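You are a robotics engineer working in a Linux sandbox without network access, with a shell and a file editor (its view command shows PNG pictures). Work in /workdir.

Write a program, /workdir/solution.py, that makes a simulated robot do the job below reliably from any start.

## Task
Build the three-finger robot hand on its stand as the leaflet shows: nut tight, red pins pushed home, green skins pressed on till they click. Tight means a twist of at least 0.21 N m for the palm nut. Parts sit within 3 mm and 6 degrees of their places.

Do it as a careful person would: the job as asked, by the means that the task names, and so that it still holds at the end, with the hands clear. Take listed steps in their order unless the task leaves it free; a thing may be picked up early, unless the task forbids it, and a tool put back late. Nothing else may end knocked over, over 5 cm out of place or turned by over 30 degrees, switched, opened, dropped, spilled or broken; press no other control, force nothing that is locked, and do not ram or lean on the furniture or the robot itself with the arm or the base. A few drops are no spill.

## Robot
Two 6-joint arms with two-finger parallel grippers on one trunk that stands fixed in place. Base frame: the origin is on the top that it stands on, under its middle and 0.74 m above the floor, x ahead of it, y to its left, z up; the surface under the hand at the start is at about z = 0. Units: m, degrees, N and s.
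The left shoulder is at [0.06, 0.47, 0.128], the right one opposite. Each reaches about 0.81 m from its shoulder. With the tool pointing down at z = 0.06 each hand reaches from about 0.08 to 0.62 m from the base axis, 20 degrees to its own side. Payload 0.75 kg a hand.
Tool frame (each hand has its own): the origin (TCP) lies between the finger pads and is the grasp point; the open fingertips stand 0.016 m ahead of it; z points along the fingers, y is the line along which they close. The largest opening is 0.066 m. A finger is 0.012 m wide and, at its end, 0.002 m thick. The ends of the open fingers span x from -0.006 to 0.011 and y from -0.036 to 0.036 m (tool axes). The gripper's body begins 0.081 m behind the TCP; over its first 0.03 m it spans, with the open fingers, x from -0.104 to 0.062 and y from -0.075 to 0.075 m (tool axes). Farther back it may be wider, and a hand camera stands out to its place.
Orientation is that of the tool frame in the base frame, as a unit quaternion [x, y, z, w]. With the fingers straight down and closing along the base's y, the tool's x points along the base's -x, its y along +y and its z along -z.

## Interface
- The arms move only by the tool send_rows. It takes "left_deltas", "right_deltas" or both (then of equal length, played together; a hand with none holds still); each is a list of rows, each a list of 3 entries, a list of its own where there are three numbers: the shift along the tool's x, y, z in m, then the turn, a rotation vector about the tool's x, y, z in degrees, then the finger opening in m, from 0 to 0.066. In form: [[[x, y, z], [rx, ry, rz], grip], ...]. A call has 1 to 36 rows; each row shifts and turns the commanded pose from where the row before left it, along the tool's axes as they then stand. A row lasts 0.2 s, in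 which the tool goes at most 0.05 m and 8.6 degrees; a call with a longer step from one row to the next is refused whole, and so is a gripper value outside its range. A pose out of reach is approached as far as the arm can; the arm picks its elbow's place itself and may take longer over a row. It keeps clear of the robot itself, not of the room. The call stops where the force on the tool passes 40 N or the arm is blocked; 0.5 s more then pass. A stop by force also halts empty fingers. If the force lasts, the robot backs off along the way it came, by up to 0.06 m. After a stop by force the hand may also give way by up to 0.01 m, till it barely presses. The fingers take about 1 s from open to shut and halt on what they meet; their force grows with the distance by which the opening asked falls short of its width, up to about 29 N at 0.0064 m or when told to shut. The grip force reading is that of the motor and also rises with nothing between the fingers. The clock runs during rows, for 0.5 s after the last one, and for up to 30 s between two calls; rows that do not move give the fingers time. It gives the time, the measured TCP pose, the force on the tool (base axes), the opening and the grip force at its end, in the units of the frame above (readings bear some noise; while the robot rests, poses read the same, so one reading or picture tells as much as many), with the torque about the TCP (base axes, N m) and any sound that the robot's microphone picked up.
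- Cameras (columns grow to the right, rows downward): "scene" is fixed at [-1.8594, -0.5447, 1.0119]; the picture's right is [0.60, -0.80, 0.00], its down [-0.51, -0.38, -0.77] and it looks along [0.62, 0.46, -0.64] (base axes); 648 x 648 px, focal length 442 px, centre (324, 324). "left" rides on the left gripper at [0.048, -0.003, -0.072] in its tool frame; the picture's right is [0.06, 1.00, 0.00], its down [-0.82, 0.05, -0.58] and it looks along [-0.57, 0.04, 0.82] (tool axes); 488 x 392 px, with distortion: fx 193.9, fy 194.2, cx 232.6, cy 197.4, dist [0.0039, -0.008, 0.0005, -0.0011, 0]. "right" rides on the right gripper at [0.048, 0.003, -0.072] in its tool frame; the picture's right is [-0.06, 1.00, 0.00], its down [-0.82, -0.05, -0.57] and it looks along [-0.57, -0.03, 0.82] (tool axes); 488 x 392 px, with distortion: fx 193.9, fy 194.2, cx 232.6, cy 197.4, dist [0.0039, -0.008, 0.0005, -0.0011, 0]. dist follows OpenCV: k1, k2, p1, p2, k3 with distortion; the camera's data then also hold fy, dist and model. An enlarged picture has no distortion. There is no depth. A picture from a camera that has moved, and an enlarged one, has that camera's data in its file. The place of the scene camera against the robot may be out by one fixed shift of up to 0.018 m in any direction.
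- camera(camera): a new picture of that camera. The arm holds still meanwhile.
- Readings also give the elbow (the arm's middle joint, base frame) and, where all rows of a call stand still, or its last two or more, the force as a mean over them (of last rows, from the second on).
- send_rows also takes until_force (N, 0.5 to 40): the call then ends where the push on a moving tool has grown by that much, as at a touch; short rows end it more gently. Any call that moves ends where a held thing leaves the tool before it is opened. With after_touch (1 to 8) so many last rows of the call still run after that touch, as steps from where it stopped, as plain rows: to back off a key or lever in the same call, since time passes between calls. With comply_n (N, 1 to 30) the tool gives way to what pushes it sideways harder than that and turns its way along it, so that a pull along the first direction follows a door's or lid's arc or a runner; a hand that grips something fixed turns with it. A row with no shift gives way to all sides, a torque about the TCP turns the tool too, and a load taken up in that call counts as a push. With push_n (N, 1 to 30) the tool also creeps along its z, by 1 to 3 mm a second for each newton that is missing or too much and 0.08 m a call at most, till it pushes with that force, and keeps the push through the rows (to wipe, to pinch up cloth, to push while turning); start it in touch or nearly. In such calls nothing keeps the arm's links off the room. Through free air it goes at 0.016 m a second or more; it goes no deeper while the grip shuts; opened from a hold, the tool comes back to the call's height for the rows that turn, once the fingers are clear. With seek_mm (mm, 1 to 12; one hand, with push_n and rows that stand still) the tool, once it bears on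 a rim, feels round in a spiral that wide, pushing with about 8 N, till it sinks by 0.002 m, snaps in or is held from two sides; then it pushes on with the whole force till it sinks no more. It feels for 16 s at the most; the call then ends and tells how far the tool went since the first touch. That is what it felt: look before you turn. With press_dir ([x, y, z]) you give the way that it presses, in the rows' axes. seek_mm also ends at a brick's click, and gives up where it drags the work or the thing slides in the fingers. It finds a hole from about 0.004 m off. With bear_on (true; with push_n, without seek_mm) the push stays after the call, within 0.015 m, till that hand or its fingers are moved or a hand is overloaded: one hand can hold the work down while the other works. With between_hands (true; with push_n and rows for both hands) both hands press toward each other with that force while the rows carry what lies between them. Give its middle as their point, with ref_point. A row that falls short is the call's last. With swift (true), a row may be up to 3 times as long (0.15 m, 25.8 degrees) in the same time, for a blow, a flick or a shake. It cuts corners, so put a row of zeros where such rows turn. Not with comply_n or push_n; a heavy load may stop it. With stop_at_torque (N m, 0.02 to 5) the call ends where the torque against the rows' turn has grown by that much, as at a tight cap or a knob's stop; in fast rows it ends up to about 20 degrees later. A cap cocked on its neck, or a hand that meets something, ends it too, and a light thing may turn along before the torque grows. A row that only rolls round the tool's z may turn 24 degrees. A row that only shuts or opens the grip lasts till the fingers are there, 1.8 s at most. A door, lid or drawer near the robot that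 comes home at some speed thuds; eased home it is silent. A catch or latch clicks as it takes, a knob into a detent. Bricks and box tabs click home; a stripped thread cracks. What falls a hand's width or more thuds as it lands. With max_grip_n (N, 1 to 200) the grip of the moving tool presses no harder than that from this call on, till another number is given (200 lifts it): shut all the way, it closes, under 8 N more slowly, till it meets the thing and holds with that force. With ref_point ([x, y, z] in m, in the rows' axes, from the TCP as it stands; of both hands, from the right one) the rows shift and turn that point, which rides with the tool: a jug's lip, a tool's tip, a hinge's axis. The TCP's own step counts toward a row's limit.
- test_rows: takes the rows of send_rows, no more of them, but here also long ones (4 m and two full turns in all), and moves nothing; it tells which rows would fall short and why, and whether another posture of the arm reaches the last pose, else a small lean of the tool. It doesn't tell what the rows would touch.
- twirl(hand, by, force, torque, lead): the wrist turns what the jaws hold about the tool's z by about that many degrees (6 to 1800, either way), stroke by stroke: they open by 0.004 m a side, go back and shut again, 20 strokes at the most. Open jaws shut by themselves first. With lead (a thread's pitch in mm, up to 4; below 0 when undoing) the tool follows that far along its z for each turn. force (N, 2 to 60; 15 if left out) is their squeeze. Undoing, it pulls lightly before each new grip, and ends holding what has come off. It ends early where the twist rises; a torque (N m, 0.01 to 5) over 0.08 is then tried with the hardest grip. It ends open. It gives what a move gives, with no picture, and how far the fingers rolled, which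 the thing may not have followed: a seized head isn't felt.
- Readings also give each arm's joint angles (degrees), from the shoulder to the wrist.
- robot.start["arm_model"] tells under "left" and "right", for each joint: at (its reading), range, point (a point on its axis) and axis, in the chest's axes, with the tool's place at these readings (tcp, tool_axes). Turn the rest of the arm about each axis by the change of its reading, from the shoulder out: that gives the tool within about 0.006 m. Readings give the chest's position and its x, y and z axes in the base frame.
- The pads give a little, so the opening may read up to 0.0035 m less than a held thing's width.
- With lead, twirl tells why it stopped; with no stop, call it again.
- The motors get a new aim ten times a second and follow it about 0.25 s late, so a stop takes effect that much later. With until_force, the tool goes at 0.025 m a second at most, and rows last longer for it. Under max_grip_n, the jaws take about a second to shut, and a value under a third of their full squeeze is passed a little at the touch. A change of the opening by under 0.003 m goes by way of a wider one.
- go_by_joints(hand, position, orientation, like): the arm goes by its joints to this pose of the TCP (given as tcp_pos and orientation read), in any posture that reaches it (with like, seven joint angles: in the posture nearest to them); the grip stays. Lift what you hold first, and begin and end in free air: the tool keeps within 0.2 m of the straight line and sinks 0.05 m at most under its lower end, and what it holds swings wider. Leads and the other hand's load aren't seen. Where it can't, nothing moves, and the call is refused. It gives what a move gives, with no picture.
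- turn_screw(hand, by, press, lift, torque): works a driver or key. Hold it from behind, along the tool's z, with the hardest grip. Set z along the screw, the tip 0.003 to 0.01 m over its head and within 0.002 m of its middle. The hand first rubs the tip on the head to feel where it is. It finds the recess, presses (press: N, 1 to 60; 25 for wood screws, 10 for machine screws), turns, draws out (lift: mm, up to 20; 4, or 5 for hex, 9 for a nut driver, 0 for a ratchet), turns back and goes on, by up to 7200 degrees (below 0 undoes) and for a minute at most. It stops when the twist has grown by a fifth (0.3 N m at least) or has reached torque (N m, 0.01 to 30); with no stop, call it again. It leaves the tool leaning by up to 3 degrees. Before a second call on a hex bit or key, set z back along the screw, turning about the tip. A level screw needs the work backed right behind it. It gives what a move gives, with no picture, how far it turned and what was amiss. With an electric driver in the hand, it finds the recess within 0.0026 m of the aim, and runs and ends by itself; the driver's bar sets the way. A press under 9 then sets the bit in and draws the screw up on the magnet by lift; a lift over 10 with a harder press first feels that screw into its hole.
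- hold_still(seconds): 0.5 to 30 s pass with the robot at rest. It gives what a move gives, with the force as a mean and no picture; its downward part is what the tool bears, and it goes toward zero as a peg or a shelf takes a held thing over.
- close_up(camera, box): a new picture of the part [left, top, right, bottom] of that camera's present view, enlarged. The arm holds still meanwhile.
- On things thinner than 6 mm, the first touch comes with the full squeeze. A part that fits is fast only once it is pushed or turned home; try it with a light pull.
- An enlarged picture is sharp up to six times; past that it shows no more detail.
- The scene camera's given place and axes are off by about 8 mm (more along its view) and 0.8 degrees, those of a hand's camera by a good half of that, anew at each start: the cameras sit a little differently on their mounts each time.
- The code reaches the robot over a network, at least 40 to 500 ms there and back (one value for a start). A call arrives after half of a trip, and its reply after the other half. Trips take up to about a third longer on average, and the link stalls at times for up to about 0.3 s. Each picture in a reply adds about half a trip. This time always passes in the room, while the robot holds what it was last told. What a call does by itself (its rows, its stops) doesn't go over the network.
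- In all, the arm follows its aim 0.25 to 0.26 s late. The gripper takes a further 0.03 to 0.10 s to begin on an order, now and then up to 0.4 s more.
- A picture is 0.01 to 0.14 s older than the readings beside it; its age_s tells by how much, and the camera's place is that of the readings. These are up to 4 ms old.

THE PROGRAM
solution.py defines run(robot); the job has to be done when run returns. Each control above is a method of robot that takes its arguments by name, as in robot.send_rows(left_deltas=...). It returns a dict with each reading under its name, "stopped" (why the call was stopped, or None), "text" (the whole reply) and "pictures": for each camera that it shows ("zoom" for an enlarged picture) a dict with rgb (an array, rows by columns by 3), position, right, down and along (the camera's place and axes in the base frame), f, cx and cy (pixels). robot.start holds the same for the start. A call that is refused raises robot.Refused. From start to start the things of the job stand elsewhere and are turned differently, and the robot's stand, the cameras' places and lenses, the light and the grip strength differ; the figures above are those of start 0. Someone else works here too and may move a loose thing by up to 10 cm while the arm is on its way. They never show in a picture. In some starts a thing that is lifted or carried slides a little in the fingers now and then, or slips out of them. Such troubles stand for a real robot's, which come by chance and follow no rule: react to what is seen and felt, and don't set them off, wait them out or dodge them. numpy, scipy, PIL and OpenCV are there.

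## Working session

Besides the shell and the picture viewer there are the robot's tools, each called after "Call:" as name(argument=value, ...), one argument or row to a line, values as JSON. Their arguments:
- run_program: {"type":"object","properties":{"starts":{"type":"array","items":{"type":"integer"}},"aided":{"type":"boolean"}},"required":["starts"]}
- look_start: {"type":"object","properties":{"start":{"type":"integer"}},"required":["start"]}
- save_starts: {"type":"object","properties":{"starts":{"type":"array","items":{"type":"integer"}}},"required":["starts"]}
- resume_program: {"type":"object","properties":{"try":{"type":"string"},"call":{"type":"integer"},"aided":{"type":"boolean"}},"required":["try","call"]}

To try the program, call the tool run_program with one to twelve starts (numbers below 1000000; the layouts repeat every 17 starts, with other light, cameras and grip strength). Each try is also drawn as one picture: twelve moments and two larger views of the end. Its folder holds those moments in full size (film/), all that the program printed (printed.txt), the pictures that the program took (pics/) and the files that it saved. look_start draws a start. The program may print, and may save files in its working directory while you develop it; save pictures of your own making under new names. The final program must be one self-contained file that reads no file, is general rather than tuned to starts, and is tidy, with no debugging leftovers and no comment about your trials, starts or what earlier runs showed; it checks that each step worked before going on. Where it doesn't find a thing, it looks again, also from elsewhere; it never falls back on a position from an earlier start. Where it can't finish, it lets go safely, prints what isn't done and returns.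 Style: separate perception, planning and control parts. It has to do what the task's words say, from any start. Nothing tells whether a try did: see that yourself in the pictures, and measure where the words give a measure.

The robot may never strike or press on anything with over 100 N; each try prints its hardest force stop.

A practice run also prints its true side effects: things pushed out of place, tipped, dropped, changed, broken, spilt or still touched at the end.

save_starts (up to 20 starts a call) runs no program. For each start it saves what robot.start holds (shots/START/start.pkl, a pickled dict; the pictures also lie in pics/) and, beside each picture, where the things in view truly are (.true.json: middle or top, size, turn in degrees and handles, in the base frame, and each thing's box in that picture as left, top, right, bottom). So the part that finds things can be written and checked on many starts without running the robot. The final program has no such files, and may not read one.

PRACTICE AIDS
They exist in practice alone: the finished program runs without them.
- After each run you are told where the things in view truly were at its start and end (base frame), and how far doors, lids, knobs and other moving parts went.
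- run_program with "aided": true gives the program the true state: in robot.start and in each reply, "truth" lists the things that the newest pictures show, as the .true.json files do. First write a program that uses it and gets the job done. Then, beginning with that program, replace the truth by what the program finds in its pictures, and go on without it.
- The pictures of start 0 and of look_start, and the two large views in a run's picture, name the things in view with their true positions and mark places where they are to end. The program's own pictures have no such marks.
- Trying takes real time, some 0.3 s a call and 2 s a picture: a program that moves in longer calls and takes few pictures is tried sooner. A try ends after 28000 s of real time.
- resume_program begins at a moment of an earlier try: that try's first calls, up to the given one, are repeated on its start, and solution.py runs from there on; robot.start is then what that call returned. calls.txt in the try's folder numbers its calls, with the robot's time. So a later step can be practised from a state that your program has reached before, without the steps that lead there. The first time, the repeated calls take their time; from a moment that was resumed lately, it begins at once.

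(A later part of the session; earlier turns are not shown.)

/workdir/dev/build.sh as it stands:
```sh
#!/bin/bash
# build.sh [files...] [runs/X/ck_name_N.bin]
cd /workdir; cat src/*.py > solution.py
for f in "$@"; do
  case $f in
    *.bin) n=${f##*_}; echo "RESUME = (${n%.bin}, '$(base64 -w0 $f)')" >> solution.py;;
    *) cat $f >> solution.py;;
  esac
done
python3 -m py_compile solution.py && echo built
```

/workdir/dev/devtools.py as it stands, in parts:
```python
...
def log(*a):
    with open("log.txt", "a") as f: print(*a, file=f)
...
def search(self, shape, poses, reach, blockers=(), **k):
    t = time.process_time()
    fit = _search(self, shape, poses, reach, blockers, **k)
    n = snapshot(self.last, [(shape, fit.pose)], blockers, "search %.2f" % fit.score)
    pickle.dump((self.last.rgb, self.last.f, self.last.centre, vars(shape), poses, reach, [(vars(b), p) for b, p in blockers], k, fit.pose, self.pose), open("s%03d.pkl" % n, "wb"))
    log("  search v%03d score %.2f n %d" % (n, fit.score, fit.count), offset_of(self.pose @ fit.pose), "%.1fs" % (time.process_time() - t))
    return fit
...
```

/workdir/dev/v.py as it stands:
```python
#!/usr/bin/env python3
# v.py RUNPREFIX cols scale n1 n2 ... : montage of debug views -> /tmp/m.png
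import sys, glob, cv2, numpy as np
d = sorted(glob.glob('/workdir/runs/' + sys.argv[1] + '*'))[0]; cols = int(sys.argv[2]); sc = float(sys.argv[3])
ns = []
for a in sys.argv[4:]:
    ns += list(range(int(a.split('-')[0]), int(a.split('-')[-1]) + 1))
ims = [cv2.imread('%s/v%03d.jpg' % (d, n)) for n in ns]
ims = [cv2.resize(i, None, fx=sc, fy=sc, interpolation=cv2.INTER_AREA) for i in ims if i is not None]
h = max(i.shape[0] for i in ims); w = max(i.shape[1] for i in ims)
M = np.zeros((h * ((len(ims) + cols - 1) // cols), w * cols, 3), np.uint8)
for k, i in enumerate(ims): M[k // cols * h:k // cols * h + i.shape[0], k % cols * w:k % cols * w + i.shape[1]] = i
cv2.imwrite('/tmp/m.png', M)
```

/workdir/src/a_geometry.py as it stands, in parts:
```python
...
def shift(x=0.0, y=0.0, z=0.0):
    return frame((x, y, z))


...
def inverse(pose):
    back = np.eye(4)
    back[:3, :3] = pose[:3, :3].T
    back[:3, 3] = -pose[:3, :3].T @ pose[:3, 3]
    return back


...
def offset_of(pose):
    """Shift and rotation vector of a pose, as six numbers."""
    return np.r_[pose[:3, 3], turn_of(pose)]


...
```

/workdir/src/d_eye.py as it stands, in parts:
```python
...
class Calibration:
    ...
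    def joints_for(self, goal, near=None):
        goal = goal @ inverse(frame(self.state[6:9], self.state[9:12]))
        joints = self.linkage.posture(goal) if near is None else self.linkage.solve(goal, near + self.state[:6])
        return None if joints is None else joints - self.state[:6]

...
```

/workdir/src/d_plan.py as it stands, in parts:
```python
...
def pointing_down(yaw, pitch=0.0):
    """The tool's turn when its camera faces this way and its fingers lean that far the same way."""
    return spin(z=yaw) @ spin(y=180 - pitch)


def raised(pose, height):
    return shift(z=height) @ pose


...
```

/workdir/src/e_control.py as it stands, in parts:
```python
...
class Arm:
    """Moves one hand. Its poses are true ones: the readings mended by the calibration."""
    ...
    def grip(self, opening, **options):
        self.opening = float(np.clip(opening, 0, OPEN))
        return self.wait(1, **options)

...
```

```bash
cd /workdir && sed -n '370,392p;498,530p' runs/020_start1/log.txt | cut -c1-260; tail -30 runs/020_start1/calls.txt | cut -c1-200
```

```text
PART core
    t991 r rows 33 at [ 110.92 -329.04   81.69] lead [-1.05  0.65 -0.39 -0.05  0.52 -1.17] F [-0.2  1.5  0.4] gap 36.7   
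  EXTRA 487 {'5.94 times; it has an f, cx and cy of its own': ''}
  sight v063 x5.9 score 0.85 n 73 off [ 0.7   2.07 -0.22 -0.    0.02  0.  ] sd [0.05 0.13 0.35 0.28 0.22 0.01]
    t993 r rows 13 at [ 115.72 -331.39   44.63] lead [ 0.39  1.76  0.83 -0.28 -2.5   0.64] F [-1.4 -0.7  6. ] gap 36.7   
    t994 r rows 5 at [ 115.62 -331.69   44.43] lead [ 0.39  1.8   0.75 -0.28 -2.47  0.65] F [-1.4 -1.1  6. ] gap 36.7   
    t995 r rows 5 at [ 115.52 -331.89   44.23] lead [ 0.39  1.82  0.69 -0.28 -2.43  0.64] F [-2.  -0.5  5.7] gap 36.7   
    t996 r rows 5 at [ 115.42 -331.89   44.03] lead [ 0.44  1.66  0.74 -0.36 -2.47  0.75] F [-1.7 -1.2  5.4] gap 36.7   
    t997 r rows 5 at [ 115.41 -332.09   43.83] lead [ 0.47  1.67  0.69 -0.37 -2.43  0.78] F [-0.4 -1.7  5.5] gap 36.7   
    t998 r rows 5 at [ 115.41 -332.19   43.73] lead [ 0.49  1.68  0.66 -0.37 -2.4   0.79] F [-1.6 -0.9  4.8] gap 36.7   
    t998 r rows 5 at [ 115.31 -332.29   43.53] lead [ 0.46  1.67  0.62 -0.37 -2.35  0.78] F [-1.2 -2.1  4.3] gap 36.7   
    t999 r rows 5 at [ 115.11 -332.29   43.53] lead [ 0.39  1.69  0.61 -0.37 -2.36  0.59] F [-1.5 -1.1  4.1] gap 36.7   
    t1000 r rows 5 at [ 115.01 -332.49   43.43] lead [ 0.39  1.73  0.56 -0.37 -2.35  0.58] F [-2.6 -2.1  4.2] gap 36.7   
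    t1001 r rows 5 at [ 115.01 -332.49   43.33] lead [ 0.39  1.71  0.55 -0.37 -2.32  0.58] F [-1.7 -2.3  3.6] gap 36.7   
    t1002 r rows 1 at [ 115.   -331.9    43.22] lead [ 0.37  1.58  0.45 -0.43 -1.85  0.62] F [-1.7 -2.8  0.8] gap 10.7   
    t1005 r rows 11 at [ 114.5  -335.14   76.46] lead [ 0.56  0.59  0.37 -0.21 -1.71  0.54] F [0.7 1.7 0. ] gap 10.7   
    t1008 r rows 9 at [ 114.3  -338.04  105.36] lead [ 0.61  0.52  0.52 -0.18 -1.65  0.58] F [ 0.6 -0.1  2.1] gap 10.7   
  EXTRA 501 {'5.94 times; it has an f, cx and cy of its own': ''}
  sight v064 x5.9 score 0.93 n 40 off [ 0.11 -0.1   0.1  -0.49 -0.09 -0.  ] sd [0.06 0.15 0.47 0.38 0.33 0.01]
HELD [   2.36   -0.11   26.12  127.23 -127.27   -0.37] 10.7 21.3
    t1014 r rows 25 at [147.75 -93.03 193.7 ] lead [ 0.04 -1.28  0.61 -0.1  -0.74  0.  ] F [0.5 5.  1.5] gap 10.7   
  EXTRA 503 {'3.17 times; it has an f, cx and cy of its own': ''}
  sight v065 x3.2 score 0.60 n 1401 off [ 1.07 -0.58 -0.35 -0.36 -0.08 -0.23] sd [0.05 0.06 0.11 0.04 0.03 0.04]
PART skin
    t1143 r rows 35 at [  70.43 -329.56   75.02] lead [ 0.21  0.48 -0.25  0.13  0.09  0.47] F [-0.7  2.  -0.9] gap 37.1   
  EXTRA 571 {'5.94 times; it has an f, cx and cy of its own': ''}
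  sight v084 x5.9 score 1.00 n 48 off [ 6.44  1.35  0.51  0.07 -0.14  0.  ] sd [0.05 0.1  0.33 0.25 0.2  0.01]
    t1144 r rows 13 at [  70.72 -328.47   74.92] lead [ -0.23   6.53   6.51   0.01 -12.35   0.01] F [0.8 0.6 2.2] gap 37.1   
    t1145 r rows 11 at [  70.39 -333.93   75.62] lead [ -0.17   6.59   6.62  -0.02 -14.14   0.18] F [-0.5 -2.  -4.1] gap 37.1   
    t1146 r rows 11 at [  70.02 -338.34   82.91] lead [ -0.35   7.19   7.81   0.07 -17.53  -0.09] F [-0.5  2.  -6.4] gap 37.1   
    t1147 r rows 12 at [  70.1  -344.05   99.68] lead [ -0.05   8.23  10.63  -0.   -23.8   -0.1 ] F [-1.   1.8 -6.2] gap 37.1   
    t1149 r rows 13 at [  71.64 -345.98  106.97] lead [  0.61   9.34  11.54   0.07 -25.83   0.5 ] F [0.1 2.9 4.4] gap 37.1   
    t1150 r rows 13 at [  69.28 -349.17  107.67] lead [ -0.32   9.44  11.57   0.03 -26.87  -0.43] F [1.1 1.2 4.8] gap 37.1   
    t1152 r rows 13 at [  69.99 -353.88  106.97] lead [  0.17   9.41  11.35   0.04 -27.88   0.16] F [0.3 0.1 3.8] gap 37.1   
    t1154 r rows 13 at [  69.03 -361.49  105.87] lead [ -0.15   9.5   10.89   0.09 -29.46  -0.18] F [1.5 1.8 4.6] gap 37.1   
    t1156 r rows 13 at [  69.05 -368.38  105.06] lead [  0.32   9.47  10.52  -0.01 -30.91  -0.17] F [0.9 4.  3.5] gap 37.1   
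    t1158 r rows 14 at [  67.4  -375.95  111.74] lead [ -0.18   9.56  11.43  -0.08 -34.55  -0.49] F [1.3 1.5 3.8] gap 37.1   
    t1159 r rows 1 at [  67.01 -376.96  110.32] lead [  0.03   8.22   9.64  -0.26 -28.92  -0.18] F [-0.4  5.4  3.4] gap 0.0   
    t1162 r rows 11 at [  65.64 -391.99  218.68] lead [  0.47  -2.25  14.13  -0.3  -21.56   0.44] F [-1.4 -1.5  4.5] gap 0.0   
    t1163 r rows 8 at [  65.87 -389.29  264.02] lead [ 0.03 -4.96  4.61 -0.04 -6.61 -0.01] F [-1.6 -5.9 -6.3] gap 0.0   
  EXTRA 585 {'5.94 times; it has an f, cx and cy of its own': ''}
  sight v085 x5.9 score 0.20 n 49 off [-0.09 -0.1   0.02 -0.32  0.13  0.  ] sd [0.21 0.22 0.6  1.   0.77 0.01]
HELD [   0.65   -0.     91.63  119.9  -120.7    14.83] 0.0 16.2
    t1165 r rows 26 at [  65.97 -389.09  264.52] lead [  0.98  44.12 -47.46 -12.93 -21.67 -67.87] F [-0.6 -5.3 -6.2] gap 0.0   
    t1166 r rows 27 at [  55.99 -388.82  264.95] lead [ -6.15  40.44 -48.21 -10.4  -29.43 -44.03] F [-0.1 -1.2 -1.1] gap 0.0   
  EXTRA 588 {'0.93 times; it has an f, cx and cy of its own': ''}
  search v086 score 0.57 n 79 [ 180.37 -142.7     3.19   -1.05    0.77   33.79] 2.4s
    t1169 r rows 28 at [  54.99 -389.    265.03] lead [-11.94  37.05 -43.78  -2.81 -33.82 -93.65] F [2.  0.6 0.8] gap 0.0   
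  EXTRA 590 {'0.93 times; it has an f, cx and cy of its own': ''}
  search v087 score 0.20 n 299 [ 109.41 -181.11   -3.72   -0.41    1.25   26.73] 3.7s
    t1175 r rows 27 at [  49.89 -389.51  265.14] lead [ -6.91  42.04 -50.41 -12.93 -27.53 -36.62] F [-0.4  0.1  1.8] gap 0.0   
  EXTRA 592 {'0.93 times; it has an f, cx and cy of its own': ''}
  search v088 score 0.34 n 189 [  74.17 -188.12   11.97   -1.53   -0.56   21.63] 4.3s
Traceback (most recent call last):
  File "solution.py", line 1434, in run
    main(robot)
563 1125.6 s send_rows
564 1127.5 s send_rows
565 1129.0 s send_rows
566 1130.1 s send_rows
567 1133.0 s send_rows
568 1133.2 s close_up
569 1133.8 s close_up
570 1142.8 s send_rows
571 1143.0 s close_up
572 1144.1 s send_rows
573 1145.2 s send_rows
574 1146.3 s send_rows
575 1147.4 s send_rows
576 1148.9 s send_rows
577 1150.5 s send_rows
578 1152.0 s send_rows
579 1153.9 s send_rows
580 1155.8 s send_rows
581 1157.7 s send_rows
582 1159.0 s send_rows
583 1162.1 s send_rows
584 1163.2 s send_rows
585 1163.4 s close_up
586 1164.7 s send_rows
587 1165.7 s send_rows
588 1165.9 s close_up
589 1169.4 s send_rows
590 1169.6 s close_up
591 1174.6 s send_rows
592 1174.8 s close_up
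```

```bash
cd /workdir && cp dev/exp.py dev/exp_put.py && cat > dev/probe.py <<'E'

def main(robot):
    arm = Arm(robot, "right")
    base = arm.linkage.points[0]
    out = []
    first = True
    for r in (120, 135, 150, 170, 190):
        for yaw in (0, -45, -90, 45, 90, 135, 180):
            for pitch in (0, 15, -15):
                goal = shift(base[0], base[1] + r, 28) @ pointing_down(yaw, pitch)
                poses = [arm.pose, shift(z=100) @ shift(base[0] + 60, base[1] + 250, 100) @ pointing_down(yaw, pitch)] + [raised(goal, h) for h in range(150, -1, -10)]
                rows = []
                for a, b in zip(poses, poses[1:]):
                    s = offset_of(inverse(a) @ b)
                    rows.append([(s[:3] / 1000).tolist(), s[3:].tolist(), 0.037])
                try:
                    rep = robot.test_rows(right_deltas=rows)
                    txt = " | ".join(l for l in rep["text"].split("\n") if not l.startswith(("left", "right_", "chest", "clock", "truth")))
                    if first: log({k: v for k, v in rep.items() if k not in ("truth", "pictures")}); first = False
                except robot.Refused as e:
                    txt = "REFUSED " + str(e)
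                j = arm.calibration.joints_for(goal)
                log(r, yaw, pitch, None if j is None else j.round(0), txt[:400])
E
dev/build.sh dev/devtools.py dev/probe.py
```

```text
built
```

Call:
run_program(
  starts=[1],
  aided=true,
)

```text
start 1: the program ran to its end; ended at 20 s after 105 calls; force stops 0; side effects: none; picture: runs/021_start1/film.png
truly, at the start (base frame, m): palm stand middle [0.159, -0.057, 0.042], turned -75.0 degrees; palm cover middle [0.153, 0.257, 0.019], turned -94.0 degrees; knuckle middle [0.055, 0.292, 0.028], turned -94.0 degrees; finger link middle [0.225, -0.205, 0.042], turned -90.0 degrees; hinge pin middle [0.168, -0.205, 0.014], turned -90.0 degrees; knuckle middle [0.05, 0.227, 0.028], turned -94.0 degrees; finger link middle [0.224, -0.267, 0.042], turned -90.0 degrees; hinge pin middle [0.167, -0.267, 0.014], turned -90.0 degrees; knuckle middle [0.045, 0.161, 0.028], turned -94.0 degrees; finger link middle [0.224, -0.329, 0.042], turned -90.0 degrees; hinge pin middle [0.167, -0.329, 0.014], turned -90.0 degrees; palm nut middle [0.162, 0.15, 0.014], turned -94.0 degrees; fingertip skin middle [0.069, -0.204, 0.02], turned -90.0 degrees; fingertip skin middle [0.068, -0.266, 0.02], turned -90.0 degrees; fingertip skin middle [0.068, -0.328, 0.02], turned -90.0 degrees; backdrop cloth middle [0.324, 0.408, 0.02], its own corners [[0.223, 0.483, 0.005], [0.269, 0.387, 0.001], [0.374, 0.317, 0.001], [0.364, 0.528, 0.001]], 28% lying open
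truly, at the end (base frame, m): palm stand middle [0.159, -0.057, 0.042], turned -75.0 degrees; palm cover middle [0.153, 0.257, 0.019], turned -94.0 degrees; knuckle middle [0.055, 0.292, 0.028], turned -94.0 degrees; finger link middle [0.225, -0.205, 0.042], turned -90.0 degrees; hinge pin middle [0.168, -0.205, 0.014], turned -90.0 degrees; knuckle middle [0.05, 0.227, 0.028], turned -94.0 degrees; finger link middle [0.224, -0.267, 0.042], turned -90.0 degrees; hinge pin middle [0.167, -0.267, 0.014], turned -90.0 degrees; knuckle middle [0.045, 0.161, 0.028], turned -94.0 degrees; finger link middle [0.224, -0.329, 0.042], turned -90.0 degrees; hinge pin middle [0.167, -0.329, 0.014], turned -90.0 degrees; palm nut middle [0.162, 0.15, 0.014], turned -94.0 degrees; fingertip skin middle [0.069, -0.204, 0.02], turned -90.0 degrees; fingertip skin middle [0.068, -0.266, 0.02], turned -90.0 degrees; fingertip skin middle [0.068, -0.328, 0.02], turned -90.0 degrees; backdrop cloth middle [0.324, 0.408, 0.02], its own corners [[0.223, 0.483, 0.005], [0.269, 0.387, 0.001], [0.374, 0.317, 0.001], [0.364, 0.528, 0.001]], 28% lying open
```

```bash
cd /workdir && head -4 runs/021_start1/log.txt | cut -c1-900; grep -v "EXTRA\|CALL" runs/021_start1/log.txt | cut -c1-300 | sed -n '2,14p'
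```

```text
{'stopped': None, 'text': "right hand would fall short: row 10, 11, 12, 13, 14, 15, 16, 17 (row 10: the arm would meet the robot's body; short by 0.007 m and 0.0 degrees; no clear posture reaches the last pose from here)", 'right hand would fall short': "row 10, 11, 12, 13, 14, 15, 16, 17 (row 10: the arm would meet the robot's body; short by 0.007 m and 0.0 degrees; no clear posture reaches the last pose from here)"}
120 0 0 [ 90. -34. 161.   0.  53.  90.] right hand would fall short: row 10, 11, 12, 13, 14, 15, 16, 17 (row 10: the arm would meet the robot's body; short by 0.007 m and 0.0 degrees; no clear posture reaches the last pose from here)
120 0 15 [113. -29. 161. -17.  56. 123.] right hand would fall short: row 10, 11, 12, 13, 14, 15, 16, 17 (row 10: the arm would meet the robot's body; short by 0.01 m and 0.0 degrees; no clear posture reaches the last pose from here)
120 0 -15 [ 67. -29. 161.  17.  56.  56.] right hand would fall short: row 10, 11, 12, 13, 14, 15, 16, 17 (row 10: the arm would meet the robot's body; short by 0.008 m and 0.0 degrees; no clear posture reaches the last pose from here)
120 0 0 [ 90. -34. 161.   0.  53.  90.] right hand would fall short: row 10, 11, 12, 13, 14, 15, 16, 17 (row 10: the arm would meet the robot's body; short by 0.007 m and 0.0 degrees; no clear posture reaches the last pose from here)
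120 0 15 [113. -29. 161. -17.  56. 123.] right hand would fall short: row 10, 11, 12, 13, 14, 15, 16, 17 (row 10: the arm would meet the robot's body; short by 0.01 m and 0.0 degrees; no clear posture reaches the last pose from here)
120 0 -15 [ 67. -29. 161.  17.  56.  56.] right hand would fall short: row 10, 11, 12, 13, 14, 15, 16, 17 (row 10: the arm would meet the robot's body; short by 0.008 m and 0.0 degrees; no clear posture reaches the last pose from here)
120 -45 0 [ 90. -34. 161.   0.  53. 135.] right hand would fall short: row 10, 11, 12, 13, 14, 15, 16, 17 (row 10: the arm would meet the robot's body; short by 0.008 m and 0.0 degrees; no clear posture reaches the last pose from here)
120 -45 15 [103. -22. 156.  -9.  59. 154.] right hand would fall short: row 10, 11, 12, 13, 14, 15, 16, 17 (row 10: the arm would meet the robot's body; short by 0.01 m and 0.0 degrees; no clear posture reaches the last pose from here)
120 -45 -15 [ 66. -42. 166.  18.  51. 100.] right hand would fall short: row 10, 11, 12, 13, 14, 15, 16, 17 (row 10: the arm would meet the robot's body; short by 0.009 m and 0.0 degrees; no clear posture reaches the last pose from here)
120 -90 0 [ 90. -34. 161.  -0.  53. 180.] right hand would fall short: row 2, 3, 4, 5, 6, 7, 8, 9, 10, 11, 12, 13, 14, 15, 16, 17 (row 2: joint 6 at its end (1 is at the shoulder); short by 0.024 m and 0.0 degrees; no clear posture reaches the last pose from here; it does with the tool turned by [-2
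120 -90 15 [ 90. -19. 154.  -0.  61. 180.] right hand would fall short: row 2, 3, 4, 5, 6, 7, 8, 9, 10, 11, 12, 13, 14, 15, 16, 17 (row 2: joint 6 at its end (1 is at the shoulder); short by 0.035 m and 0.0 degrees; no clear posture reaches the last pose from here; it does with the tool turned by [0
120 -90 -15 [ 90. -51. 169.   0.  47. 180.] right hand would fall short: row 2, 3, 4, 5, 6, 7, 8, 9, 10, 11, 12, 13, 14, 15, 16, 17 (row 2: joint 6 at its end (1 is at the shoulder); short by 0.011 m and 0.0 degrees; no clear posture reaches the last pose from here; it does with the tool turned by [
120 45 0 [ 90. -34. 161.   0.  53.  45.] right hand would fall short: row 10, 11, 12, 13, 14, 15, 16, 17 (row 10: the arm would meet the robot's body; short by 0.008 m and 0.0 degrees; no clear posture reaches the last pose from here)
120 45 15 [114. -42. 166. -18.  51.  79.] right hand would fall short: row 10, 11, 12, 13, 14, 15, 16, 17 (row 10: the arm would meet the robot's body; short by 0.01 m and 0.0 degrees; no clear posture reaches the last pose from here)
120 45 -15 [ 77. -22. 156.   9.  59.  26.] right hand would fall short: row 10, 11, 12, 13, 14, 15, 16, 17 (row 10: the arm would meet the robot's body; short by 0.008 m and 0.0 degrees; no clear posture reaches the last pose from here)
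120 90 0 [ 90. -34. 161.  -0.  53.  -0.] right hand would fall short: row 12, 13, 14, 15, 16, 17 (row 12: the arm would meet the robot's body; short by 0.011 m and 0.0 degrees; no clear posture reaches the last pose from here; it does with the tool turned by [-21.0, -21.0, 0.0] degrees about the bas
```

```bash
cd /workdir && python3 - <<'E'
import re
L=[l for l in open('runs/021_start1/log.txt') if re.match(r'\d+ -?\d+ -?\d+ ',l)]
tab={}
for l in L:
    r,y,p=map(int,l.split()[:3])
    m=re.search(r'\(row (\d+): ([^;]*); short by ([\d.]+) m',l)
    if m:
        row=int(m[1]); z=28+150-10*(row-2)+float(m[3])*1000
        s='%3d%s'%(z,'b' if 'body' in m[2] else 'j' if 'joint' in m[2] else '?')
    else: s='  ok'
    tab[r,y,p]=s
for p in (0,15,-15):
    print('pitch',p,'yaw:',(0,-45,-90,45,90,135,180))
    for r in (120,135,150,170,190): print(r,[tab[r,y,p] for y in (0,-45,-90,45,90,135,180)])
print(set(re.sub(r'[\d.-]+','#',l.split('(row')[-1])[:90] for l in L))
E
```

```text
pitch 0 yaw: (0, -45, -90, 45, 90, 135, 180)
120 ['105b', '106b', '202j', '106b', ' 89b', '106b', '105b']
135 ['105b', '106b', '200j', ' 87b', ' 39b', '106b', '105b']
150 [' 88b', ' 80b', '198j', ' 48b', '  ok', ' 84b', ' 90b']
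170 ['  ok', ' 37b', '201j', '  ok', '  ok', ' 45b', ' 39b']
190 ['  ok', '  ok', '201j', '  ok', '  ok', '  ok', '  ok']
pitch 15 yaw: (0, -45, -90, 45, 90, 135, 180)
120 ['108b', '108b', '213j', '108b', ' 90b', '108b', '108b']
135 ['108b', '106b', '210j', ' 89b', ' 60b', '108b', '108b']
150 [' 92b', ' 72b', '213j', ' 69b', ' 35b', ' 89b', ' 89b']
170 [' 34b', '  ok', '210j', ' 49b', ' 35b', ' 59b', '  ok']
190 ['  ok', '  ok', '209j', '  ok', '  ok', '  ok', '  ok']
pitch -15 yaw: (0, -45, -90, 45, 90, 135, 180)
120 ['106b', '107b', '189j', '106b', '103b', '107b', '107b']
135 ['106b', ' 99b', '189j', ' 93b', '  ok', '106b', '107b']
150 [' 86b', ' 84b', '189j', '  ok', '  ok', ' 78b', ' 92b']
170 ['  ok', ' 62b', '190j', '  ok', '  ok', '  ok', ' 44b']
190 ['  ok', '  ok', '194j', '  ok', '  ok', '  ok', '  ok']
{' #: joint # at its end (# is at the shoulder); short by # m and # degrees; no clear postur', '# # # [ # # #   #  # #] every row is in reach\n', '# # # [ # # #   #  #  #] every row is in reach\n', '# # # [ #  # #  #  #  #] every row is in reach\n', '# # # [ # # #  #  # #] every row is in reach\n', '# # # [ # # #  #  #  #] every row is in reach\n', '# # # [  #  #  #   #   # #] every row is in reach\n', " #: the arm would meet the robot's body; short by # m and # degrees; another posture of th", '# # # [# # # #  #  #] every row is in reach\n', " #: the arm would meet the robot's body; short by # m and # degrees; no clear posture reac", '# # # [# # # #  # #] every row is in reach\n', '# # # [ #  # # #  # #] every row is in reach\n'}
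```

```bash
cd /workdir && ls runs/020_start1/film; python3 - <<'E'
import cv2,glob
fs=sorted(glob.glob('runs/020_start1/film/*'))
for f in fs: print(f, cv2.imread(f).shape)
E
```

```text
00_492s.png
01_556s.png
02_587s.png
03_654s.png
04_690s.png
05_766s.png
06_807s.png
07_896s.png
08_944s.png
09_1047s.png
10_1103s.png
11_1175s.png
runs/020_start1/film/00_492s.png (400, 640, 3)
runs/020_start1/film/01_556s.png (400, 640, 3)
runs/020_start1/film/02_587s.png (400, 640, 3)
runs/020_start1/film/03_654s.png (400, 640, 3)
runs/020_start1/film/04_690s.png (400, 640, 3)
runs/020_start1/film/05_766s.png (400, 640, 3)
runs/020_start1/film/06_807s.png (400, 640, 3)
runs/020_start1/film/07_896s.png (400, 640, 3)
runs/020_start1/film/08_944s.png (400, 640, 3)
runs/020_start1/film/09_1047s.png (400, 640, 3)
runs/020_start1/film/10_1103s.png (400, 640, 3)
runs/020_start1/film/11_1175s.png (400, 640, 3)
```

View /workdir/runs/020_start1/film.png

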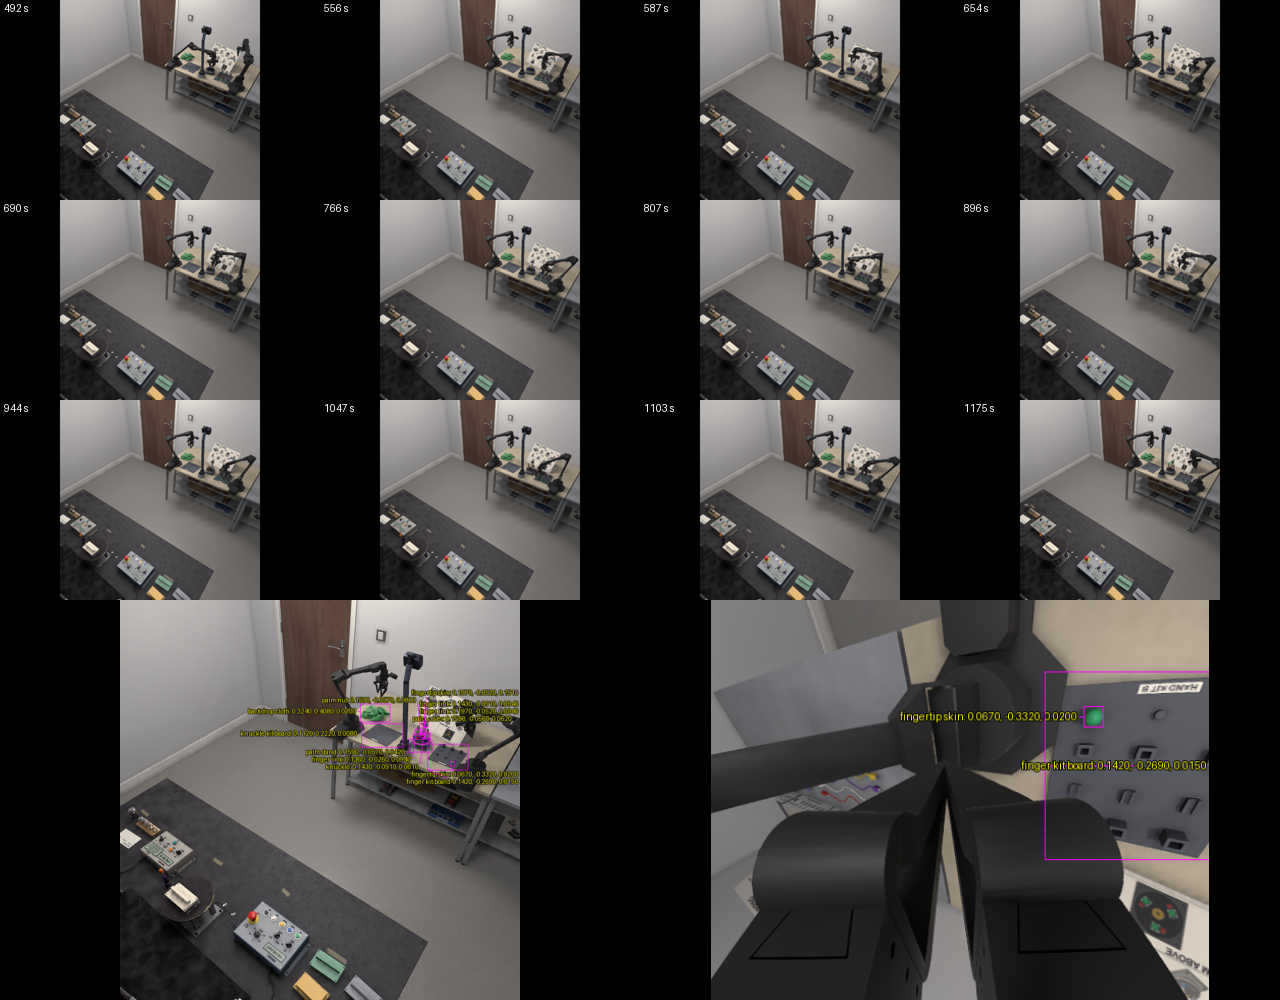

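```bash
cd /workdir && cat > dev/probe.py <<'E'
import re
def main(robot):
    arm = Arm(robot, "right")
    base = arm.linkage.points[0]
    def probe(az, r, rel, pitch, grip):
        goal = shift(base[0] + r * np.cos(np.radians(az)), base[1] + r * np.sin(np.radians(az)), 28) @ pointing_down(az + rel, pitch)
        poses = [arm.pose, shift(base[0] + 160, base[1] + 200, 220) @ pointing_down(az + rel, pitch)] + [raised(goal, h) for h in range(150, -1, -5)]
        rows = []
        for a, b in zip(poses, poses[1:]):
            s = offset_of(inverse(a) @ b)
            rows.append([(s[:3] / 1000).tolist(), s[3:].tolist(), grip / 1000])
        t = robot.test_rows(right_deltas=rows)["text"]
        m = re.search(r'\(row (\d+): ([^;]*); short by ([\d.]+) m', t)
        return "  ok" if not m else "%3d%s" % (178 - 5 * (int(m[1]) - 2) + float(m[3]) * 1000, "b" if "body" in m[2] else "j")
    for g in (66, 30, 0):
        arm.grip(g)
        for rel in (0, -90):
            log("gap", g, "rel", rel, [(r, probe(90, r, rel, 0, g)) for r in range(100, 176, 10)])
    arm.grip(30)
    for az in (110, 75, 60, 45, 30):
        log("az", az, [(r, probe(az, r, 0, 0, 30)) for r in range(100, 186, 10)])
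    for pitch in (-10, -20, -30):
        log("pitch", pitch, [(r, probe(90, r, 0, pitch, 30)) for r in range(110, 146, 5)])
E
dev/build.sh dev/devtools.py dev/probe.py
```

```text
built
```

Call:
run_program(
  starts=[0],
  aided=true,
)

```text
start 0: the program ran to its end; ended at 37 s after 121 calls; force stops 0; side effects: none; picture: runs/022_start0/film.png
truly, at the start (base frame, m): palm stand middle [0.183, -0.051, 0.042], turned -82.0 degrees; palm cover middle [0.128, 0.25, 0.019], turned -93.0 degrees; knuckle middle [0.03, 0.283, 0.028], turned -93.0 degrees; finger link middle [0.2, -0.202, 0.042], turned -91.0 degrees; hinge pin middle [0.143, -0.201, 0.014], turned -91.0 degrees; knuckle middle [0.027, 0.217, 0.028], turned -93.0 degrees; finger link middle [0.199, -0.264, 0.042], turned -91.0 degrees; hinge pin middle [0.142, -0.263, 0.014], turned -91.0 degrees; knuckle middle [0.024, 0.151, 0.028], turned -93.0 degrees; finger link middle [0.197, -0.326, 0.042], turned -91.0 degrees; hinge pin middle [0.14, -0.325, 0.014], turned -91.0 degrees; fingertip skin middle [0.043, -0.26, 0.02], turned -91.0 degrees; fingertip skin middle [0.041, -0.322, 0.02], turned -91.0 degrees; backdrop cloth middle [0.324, 0.408, 0.02], its own corners [[0.223, 0.483, 0.005], [0.269, 0.387, 0.001], [0.374, 0.317, 0.001], [0.364, 0.528, 0.001]], 28% lying open; robot hand leaflet middle [0.451, -0.154, 0.133], turned -108.0 degrees; finger kit board middle [0.119, -0.262, 0.015], turned -91.0 degrees
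truly, at the end (base frame, m): palm stand middle [0.183, -0.051, 0.042], turned -82.0 degrees; palm cover middle [0.128, 0.25, 0.019], turned -93.0 degrees; knuckle middle [0.03, 0.283, 0.028], turned -93.0 degrees; finger link middle [0.2, -0.202, 0.042], turned -91.0 degrees; hinge pin middle [0.143, -0.201, 0.014], turned -91.0 degrees; knuckle middle [0.027, 0.217, 0.028], turned -93.0 degrees; finger link middle [0.199, -0.264, 0.042], turned -91.0 degrees; hinge pin middle [0.142, -0.263, 0.014], turned -91.0 degrees; knuckle middle [0.024, 0.151, 0.028], turned -93.0 degrees; finger link middle [0.197, -0.326, 0.042], turned -91.0 degrees; hinge pin middle [0.14, -0.325, 0.014], turned -91.0 degrees; fingertip skin middle [0.043, -0.26, 0.02], turned -91.0 degrees; fingertip skin middle [0.041, -0.322, 0.02], turned -91.0 degrees; backdrop cloth middle [0.324, 0.408, 0.02], its own corners [[0.223, 0.483, 0.005], [0.269, 0.387, 0.001], [0.374, 0.317, 0.001], [0.364, 0.528, 0.001]], 28% lying open; robot hand leaflet middle [0.451, -0.154, 0.133], turned -108.0 degrees; finger kit board middle [0.119, -0.262, 0.015], turned -91.0 degrees
```

```bash
cd /workdir && grep -v "EXTRA\|CALL\|^    t" runs/022_start0/log.txt | tr -d "'()" | cut -c1-300
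```

```text
gap 66 rel 0 [100, 106b, 110, 106b, 120,  87b, 130,  45b, 140,   ok, 150,   ok, 160,   ok, 170,   ok]
gap 66 rel -90 [100, 113b, 110, 105b, 120, 105b, 130, 105b, 140, 105b, 150,  89b, 160,  67b, 170,  33b]
gap 30 rel 0 [100, 106b, 110, 106b, 120, 103b, 130,  50b, 140,   ok, 150,   ok, 160,   ok, 170,   ok]
gap 30 rel -90 [100, 105b, 110, 105b, 120, 105b, 130,  94b, 140,  74b, 150,  50b, 160,   ok, 170,   ok]
gap 0 rel 0 [100, 105b, 110, 105b, 120,  89b, 130,  50b, 140,   ok, 150,   ok, 160,   ok, 170,   ok]
gap 0 rel -90 [100, 105b, 110, 103b, 120,  81b, 130,  59b, 140,   ok, 150,   ok, 160,   ok, 170,   ok]
az 110 [100, 106b, 110, 106b, 120, 106b, 130,  60b, 140,  35b, 150,   ok, 160,   ok, 170,   ok, 180,   ok]
az 75 [100, 106b, 110, 106b, 120,  71b, 130,  42b, 140,   ok, 150,   ok, 160,   ok, 170,   ok, 180,   ok]
az 60 [100, 104b, 110, 100b, 120,  99b, 130,  51b, 140,   ok, 150,   ok, 160,   ok, 170,   ok, 180,   ok]
az 45 [100,  99b, 110,  99b, 120,  99b, 130,  66b, 140,  37b, 150,   ok, 160,   ok, 170,   ok, 180,   ok]
az 30 [100,  99b, 110,  99b, 120,  99b, 130,  63b, 140,  36b, 150,   ok, 160,   ok, 170,   ok, 180,   ok]
pitch -10 [110, 105b, 115, 104b, 120, 103b, 125,  42b, 130,   ok, 135,   ok, 140,   ok, 145,   ok]
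pitch -20 [110, 105b, 115, 104b, 120, 102b, 125,  98b, 130,   ok, 135,   ok, 140,   ok, 145,   ok]
pitch -30 [110, 104b, 115, 103b, 120, 100b, 125,  97b, 130,   ok, 135,   ok, 140,   ok, 145,   ok]
```

```bash
cd /workdir
grep -v "^    t\|EXTRA 5\?[0-9]* {'[0-9]" runs/020_start1/log.txt | sed 's/ sd \[.*//; s/  */ /g' | cut -c1-130 | sed -n '1,175p'
```

```text
TWIST 0.28354971376661997
 sight v001 x2.2 score 0.77 n 1072 off [-0.12 0.72 0.2 0.45 0.05 -0.13]
 sight v002 x2.5 score 0.95 n 119 off [ 0.37 -0.41 -0.38 -0.31 -1.97 0. ]
INSPECT [ 0.37 -0.41 -0.38 -0.31 -1.97 0. ]
 search v003 score 0.81 n 1644 [ 132.8 -262.93 -2.21 -0.83 1.25 -92.48] 1.5s
 sight v004 x1.8 score 0.84 n 1544 off [-0.01 0.89 0.01 0.12 0.11 -0.08]
 sight v005 x1.5 score 0.82 n 1517 off [ 0.17 2.4 -0.04 0.21 0.13 -0.04]
 search v006 score 0.85 n 1304 [161.29 -58.92 1. 0.56 0.18 13.86] 1.9s
CHECKPOINT right 258
PART link
 sight v007 x5.8 score 0.91 n 142 off [-1.36 -0.28 0.94 -0.08 0.2 0.68]
 sight v008 x4.5 score 0.68 n 150 off [-0.42 0.3 -0.16 0.19 0.43 0.4 ]
HELD [ 2.4 -0.3 48.55 -179.68 0.61 -0.84] 19.8 20.9
 sight v009 x2.5 score 0.75 n 729 off [ 0.94 0.76 0.26 0.44 -0.35 -0.16]
 sight v010 x4.5 score 0.70 n 150 off [ 0.08 -0.09 0.32 -0.1 0.26 0.05]
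 sight v011 x2.6 score 0.72 n 686 off [-0.28 -0.09 0.01 0.03 0.07 -0. ]
AIMED [-0.62 0.18 22.69 0.21 0.04 -0. ] lean 1 room 39.3
ENTER True [-0.25 0.32 14.88 0.19 -0.08 -0.08] [0.9 1.4 4. ]
PRESS True [ 0. 0.49 0.65 -0.12 0.18 0.11] [ 2.1 7.6 14.3]
 sight v012 x2.3 score 0.75 n 867 off [-0.08 0.16 0.13 -0.1 -0.01 -0.07]
 sight v013 x5.9 score 0.66 n 142 off [-0.38 -0.64 1.07 -0.76 -0.08 -0.17]
INSPECT [-0.38 -0.64 1.07 -0.76 -0.08 -0.17]
CHECKPOINT link 284
PART link
 sight v014 x6.0 score 0.72 n 184 off [-0.58 0.54 0.08 -0.26 -0.18 1.09]
 sight v015 x4.6 score 0.70 n 195 off [-0.05 -0.13 0.48 0.01 0.38 0.26]
HELD [ 2.9 0.05 48.1 126.87 -127.43 0.24] 21.5 20.9
 sight v016 x2.4 score 0.76 n 1196 off [-0.22 -0.46 0.2 0.26 -0.06 0.13]
 sight v017 x4.6 score 0.68 n 195 off [ 0. 0.01 -0.24 -0.22 -0.04 0.18]
 sight v018 x2.2 score 0.77 n 929 off [ 0.82 1.51 -0.02 0.49 -0.22 0.04]
AIMED [ 0.2 -0.4 23.08 0.08 -0.02 -0.04] lean 1 room 20.1
ENTER True [ 0.8 -0.82 13.43 -0.38 -0.21 0.24] [ 0.8 -0.1 2.4]
PRESS True [ 0.25 0.37 -0.58 -0.09 -0.07 0.16] [ -1.8 -11.9 4.9]
 sight v019 x2.3 score 0.67 n 1181 off [-0.75 -1.92 0.59 -1.01 0.21 -0.26]
 sight v020 x6.0 score 0.81 n 170 off [ 0.19 -0.63 -0.03 -0.56 -0.04 0. ]
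INSPECT [ 0.19 -0.63 -0.03 -0.56 -0.04 0. ]
CHECKPOINT link 309
PART link
 sight v021 x6.0 score 0.73 n 184 off [ 1.05 -0.5 0.2 -0.1 0.01 -0.06]
 sight v022 x4.7 score 0.64 n 193 off [ 0.67 -0.4 0.59 0.77 -0.59 0.33]
HELD [ 2.75 -0.66 48.56 -126.38 126.59 0.22] 21.5 20.9
 sight v023 x2.3 score 0.71 n 1239 off [ 1.11 -0.92 -0.05 -0.25 0.09 -0.13]
 sight v024 x4.7 score 0.68 n 195 off [-0.15 -0.07 -0.4 -0.63 0.24 0.49]
 sight v025 x2.2 score 0.71 n 1090 off [-0.12 -0.15 -0.42 -0.06 0.18 0.21]
AIMED [ 0.48 0.06 24.63 0.06 -0.19 -0.15] lean 0 room 19.6
ENTER True [ 0.1 0.52 15.55 0.05 -0.19 -0.13] [0. 2.5 3.2]
PRESS True [-0.31 0.73 -0.52 0.09 0.17 -0.17] [ 0.5 0.4 14.8]
 sight v026 x2.2 score 0.70 n 1325 off [ 0.08 -0.36 -0.55 -0.28 0.07 0.05]
 sight v027 x5.9 score 0.70 n 184 off [-0.24 0.34 0.26 0.67 0.25 -0.34]
INSPECT [-0.24 0.34 0.26 0.67 0.25 -0.34]
CHECKPOINT link 336
PART pin
 sight v028 x5.8 score 0.70 n 93 off [ 4.39 0.25 0.85 -0.16 -0.88 -0. ]
 sight v029 x5.7 score 0.66 n 62 off [ 0.12 0.6 -0.41 0.43 0.45 -0. ]
HELD [ -4.35 -0.12 13.99 -78.88 79.4 -62.48] 11.700000000000001 20.7
 sight v030 x1.9 score 0.83 n 643 off [-2.4 1.95 1.41 -0.61 -0.37 -0.1 ]
 sight v031 x5.6 score 0.58 n 62 off [-0.1 0.16 0.06 -0.04 0.05 0. ]
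 sight v032 x1.7 score 0.79 n 537 off [ 0.28 0.23 -0.57 -0.03 0.09 -0.02]
AIMED [ 0.48 0.29 29.03 0.21 -0.06 0.12] lean 14 room -0.6
ENTER True [ 0.08 -0.95 18.98 -0.09 -0.07 -0.07] [ 3.6 15.7 0.8]
PRESS True [-0.55 -0.89 3.25 0.21 -0.38 0.27] [ 2.7 8.8 -2.5]
PUSHPIN 2 1.3139575357645976 [-0.9 12.4 -4.1]
PUSHPIN 4 -0.6474113294249992 [-0.9 25.2 -1. ]
PUSHPIN 6 -3.8953747677429913 [-5.4 1.8 -1.2]
 sight v033 x2.1 score 0.69 n 1020 off [ 2.15 -1.89 -0.7 0.4 -0.29 -2.65]
 sight v034 x6.0 score 0.82 n 56 off [ 0.14 -1.01 1.56 -6.15 -0.01 -0. ]
INSPECT [ 0.14 -1.01 1.56 -6.15 -0.01 -0. ]
CHECKPOINT pin 370
PART pin
 sight v035 x5.7 score 0.79 n 92 off [ 1.23 0.28 -0.02 -0.07 -0.74 -0. ]
 sight v036 x6.0 score 0.61 n 54 off [ 0.23 -0.1 -0.15 -0.05 -0.8 0. ]
HELD [ -5.79 -0.23 15.24 -82.57 81.6 -59.31] 11.799999999999999 21.1
 sight v037 x1.6 score 0.81 n 658 off [ 0.22 -4.11 -0.29 -0.4 0.5 -0.23]
 sight v038 x6.0 score 0.59 n 54 off [-0.01 0.21 0.21 0.42 0.48 -0. ]
 sight v039 x1.5 score 0.85 n 551 off [ 0.11 -0.21 -0.02 -0.02 0.09 -0.05]
AIMED [-0.02 -0.44 28.61 0.16 0. 0.02] lean 18 room 3.0
ENTER True [ 0. -0.49 19.78 0.17 0.03 0.05] [-0.1 -9.9 0.2]
PRESS True [ 0.12 -0.05 5.32 0.08 0.26 -0.03] [-0.8 -9.9 -1.2]
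PUSHPIN 2 1.8889591548108413 [ -2.9 -12.7 -1.1]
PUSHPIN 4 1.4278583099440527 [-10.3 -17.9 1.1]
PUSHPIN 6 -2.1638789756531187 [-11.2 -19. 1.3]
 sight v040 x1.8 score 0.79 n 1033 off [ 2.21 3.4 -0.35 0.67 -0.04 -1.75]
 sight v041 x5.9 score 0.79 n 56 off [-0.42 -0.46 1.46 -6.72 -0.23 -0. ]
INSPECT [-0.42 -0.46 1.46 -6.72 -0.23 -0. ]
CHECKPOINT pin 402
PART pin
 sight v042 x5.8 score 0.77 n 92 off [-0.07 0.02 -1.05 -0.06 -0.59 -0. ]
 sight v043 x6.0 score 0.59 n 59 off [ 0.07 0.05 -0.27 0.39 0.09 -0. ]
HELD [ -4.43 -0.07 16.5 -81.85 82.1 -60.23] 11.799999999999999 21.5
 sight v044 x1.7 score 0.83 n 666 off [ 2.01 1.83 1.32 -0.45 -0.43 -0.55]
 sight v045 x5.9 score 0.49 n 60 off [ 0.03 0.19 0.17 0.92 0.16 -0. ]
 sight v046 x1.5 score 0.90 n 555 off [ 0.02 -0.67 0.23 -0.09 0.01 -0.01]
AIMED [-0.15 0.65 29.22 0.04 -0.02 0.08] lean 17 room 2.6
ENTER True [-1.09 -0.93 19.12 -0.12 -0.09 -0.1 ] [ 5.4 8.8 -1.2]
PRESS True [ 0.16 0.03 4.78 -0.11 0.35 0.01] [ 1. 0.8 -1.2]
PUSHPIN 2 1.0395449284030802 [10.2 7.8 -0.8]
PUSHPIN 4 0.703820201471583 [16.9 3.8 -2.2]
PUSHPIN 6 -5.195093798521925 [ 8.7 -10.6 -3.1]
 sight v047 x1.8 score 0.74 n 1035 off [-4.42 1.69 -0.36 0.04 0.16 -3.42]
 sight v048 x5.9 score 0.80 n 55 off [-0.04 -0.33 1.77 0.38 -0.12 0. ]
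INSPECT [-0.04 -0.33 1.77 0.38 -0.12 0. ]
CHECKPOINT pin 436
PART core
 sight v049 x6.0 score 0.88 n 77 off [ 0.73 0.07 -0.07 -0.1 -0.04 -0. ]
 sight v050 x5.6 score 0.94 n 71 off [ 0.1 0.26 0.32 -0.15 0.27 0. ]
HELD [ 2.41 -0.1 19.75 127.38 -126.98 0.17] 17.7 20.8
 sight v051 x2.2 score 0.66 n 1033 off [-1.32 -0.21 -0.85 0.06 0.16 -0.1 ]
 sight v052 x5.6 score 0.92 n 71 off [-0. -0.05 0.07 0.02 0.01 0. ]
 sight v053 x2.2 score 0.67 n 1011 off [ 0.22 0.59 -0.03 0.16 -0.12 0.03]
AIMED [-0.21 0.09 12.02 -0.02 -0.01 -0.06] lean 0 room 16.8
ENTER True [-0.42 0.35 1.72 -0.14 -0.12 -0.02] [0.5 2.3 4.9]
PRESS True [-0.26 0.25 0.71 -0.01 0.33 0.11] [ 3.4 8.9 14.5]
 sight v054 x2.4 score 0.68 n 1204 off [-0.16 -0.02 0. -0.07 0.09 0.08]
 sight v055 x6.0 score 0.92 n 86 off [-0.19 0.17 0.63 -0.11 0.17 -0. ]
INSPECT [-0.19 0.17 0.63 -0.11 0.17 -0. ]
CHECKPOINT core 458
PART core
 sight v056 x5.9 score 0.86 n 72 off [ 0.99 1.15 -0.15 -0.05 0. 0. ]
 sight v057 x5.7 score 0.90 n 71 off [ 0.16 0.48 0.35 0.07 -0.2 -0. ]
HELD [ 1.47 -0.16 20.31 -127.49 126.61 0.19] 17.7 20.5
 sight v058 x3.0 score 0.63 n 1350 off [-1.01 -1.55 -0.22 0.05 0.19 0.36]
 sight v059 x5.7 score 0.90 n 71 off [-0.02 -0.07 0.07 -0.11 0.06 0. ]
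 sight v060 x2.3 score 0.68 n 1268 off [ 0.51 0.08 -0.21 0.1 -0.06 0.07]
AIMED [ 0.14 -0.71 9.4 -0.04 -0.27 -0.09] lean 0 room 17.3
ENTER True [-0.17 -0.51 1.7 -0.16 -0.38 -0.06] [0.3 0.4 2.1]
PRESS True [ 0.39 -0.81 0.9 0.1 0.3 -0.03] [ 2.4 12.8 9.8]
 sight v061 x2.3 score 0.68 n 1739 off [ 0.06 0.14 -0.1 0.08 -0.19 0.07]
 sight v062 x6.0 score 0.90 n 86 off [ 0.19 0.33 0.84 0.13 0.28 -0. ]
INSPECT [ 0.19 0.33 0.84 0.13 0.28 -0. ]
CHECKPOINT core 485
PART core
 sight v063 x5.9 score 0.85 n 73 off [ 0.7 2.07 -0.22 -0. 0.02 0. ]
 sight v064 x5.9 score 0.93 n 40 off [ 0.11 -0.1 0.1 -0.49 -0.09 -0. ]
HELD [ 2.36 -0.11 26.12 127.23 -127.27 -0.37] 10.7 21.3
 sight v065 x3.2 score 0.60 n 1401 off [ 1.07 -0.58 -0.35 -0.36 -0.08 -0.23]
 sight v066 x5.9 score 0.97 n 38 off [ 0.03 -0.05 0.12 -0.07 -0. -0. ]
 sight v067 x2.8 score 0.62 n 1333 off [ 0.14 -0.16 0.05 -0.01 0.02 -0.03]
AIMED [-0.2 -0.12 12.77 -0.17 0.05 0.03] lean 0 room 23.1
ENTER True [-0.44 -0.15 0.79 -0.21 -0.41 -0.04] [1.3 1.1 8. ]
PRESS True [-0.8 -0.09 0.59 0.16 0.15 -0.03] [ 0.3 2.4 20.2]
 sight v068 x3.1 score 0.59 n 1549 off [ 0.32 0.68 0.27 0.17 -0.1 0.16]
 sight v069 x5.9 score 0.90 n 86 off [ 0.22 -0.01 0.5 -0.12 -0.19 0. ]
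INSPECT [ 0.22 -0.01 0.5 -0.12 -0.19 0. ]
CHECKPOINT core 517
PART skin
 sight v070 x5.9 score 0.96 n 47 off [ 7.25 -1.49 0.71 0.13 -0.11 0. ]
 sight v071 x6.0 score 0.95 n 31 off [ 0.14 0.21 0.4 0.38 -0.24 0. ]
HELD [ 3.91 -0.14 22.85 -127.1 126.83 -0.11] 17.9 20.9
 sight v072 x2.4 score 0.64 n 1218 off [-0.75 1.34 0.88 0.06 -0.07 0.12]
 sight v073 x5.9 score 0.97 n 31 off [ 0.01 -0.04 -0.02 -0.02 0.04 -0. ]
 sight v074 x2.5 score 0.60 n 1241 off [ 0.2 0.48 0.07 0.13 0. -0.08]
AIMED [ 0.52 -0.11 20.01 -0.18 -0.12 -0.07] lean 0 room 7.1
ENTER True [ 0.77 -0.6 9.92 0.05 -0.01 -0.01] [0.4 0.5 2.6]
 EXTRA 537 {'heard': 'snap'}
PRESS True [ 0.14 0.38 0.7 0.07 0.45 -0.08] [ 2.9 8.2 19.3]
 sight v075 x2.4 score 0.60 n 1287 off [-0.19 -0.67 0.33 -0.26 0.03 0.13]
 sight v076 x5.9 score 0.87 n 47 off [ 0.07 0.24 1.26 -0.08 -0.29 0. ]
INSPECT [ 0.07 0.24 1.26 -0.08 -0.29 0. ]
CHECKPOINT skin 543
PART skin
 sight v077 x6.0 score 1.00 n 48 off [ 7.01 -0.55 0.69 0.1 -0.15 0. ]
 sight v078 x6.0 score 0.97 n 30 off [ 0.1 0.45 0.39 0.25 -0.22 -0. ]
HELD [ 2.69 -0.11 22.32 -127.13 127.16 -0.2 ] 17.9 21.0
 sight v079 x2.5 score 0.68 n 1451 off [-0.59 -0.63 -0.91 0.31 0.09 0.08]
 sight v080 x6.0 score 1.00 n 31 off [ 0.01 -0.08 0.12 0.21 -0.09 -0. ]
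 sight v081 x2.4 score 0.69 n 1405 off [ 0.06 -0.48 0.09 0. 0.06 -0.1 ]
AIMED [-0.4 -0.15 18.11 -0.09 -0.21 0.02] lean 1 room 6.7
ENTER True [-0.1 -0.05 10.32 0.03 -0.1 -0.05] [ 1.8 11. 2.4]
 EXTRA 562 {'heard': 'snap'}
PRESS True [-0.15 0.22 1.11 0.04 0.24 -0.01] [-1.4 -7.8 10.7]
 sight v082 x2.3 score 0.66 n 1802 off [ 0.01 -0.29 0.17 -0.31 0.01 -0.28]
 sight v083 x5.9 score 0.90 n 48 off [ 0.57 0.28 1.85 0.41 -0.18 0. ]
INSPECT [ 0.57 0.28 1.85 0.41 -0.18 0. ]
CHECKPOINT skin 569
PART skin
```

```bash
cd /workdir && python3 dev/v.py 020 3 0.8 13 22 45 34 68 74
```

```text
(no output)
```

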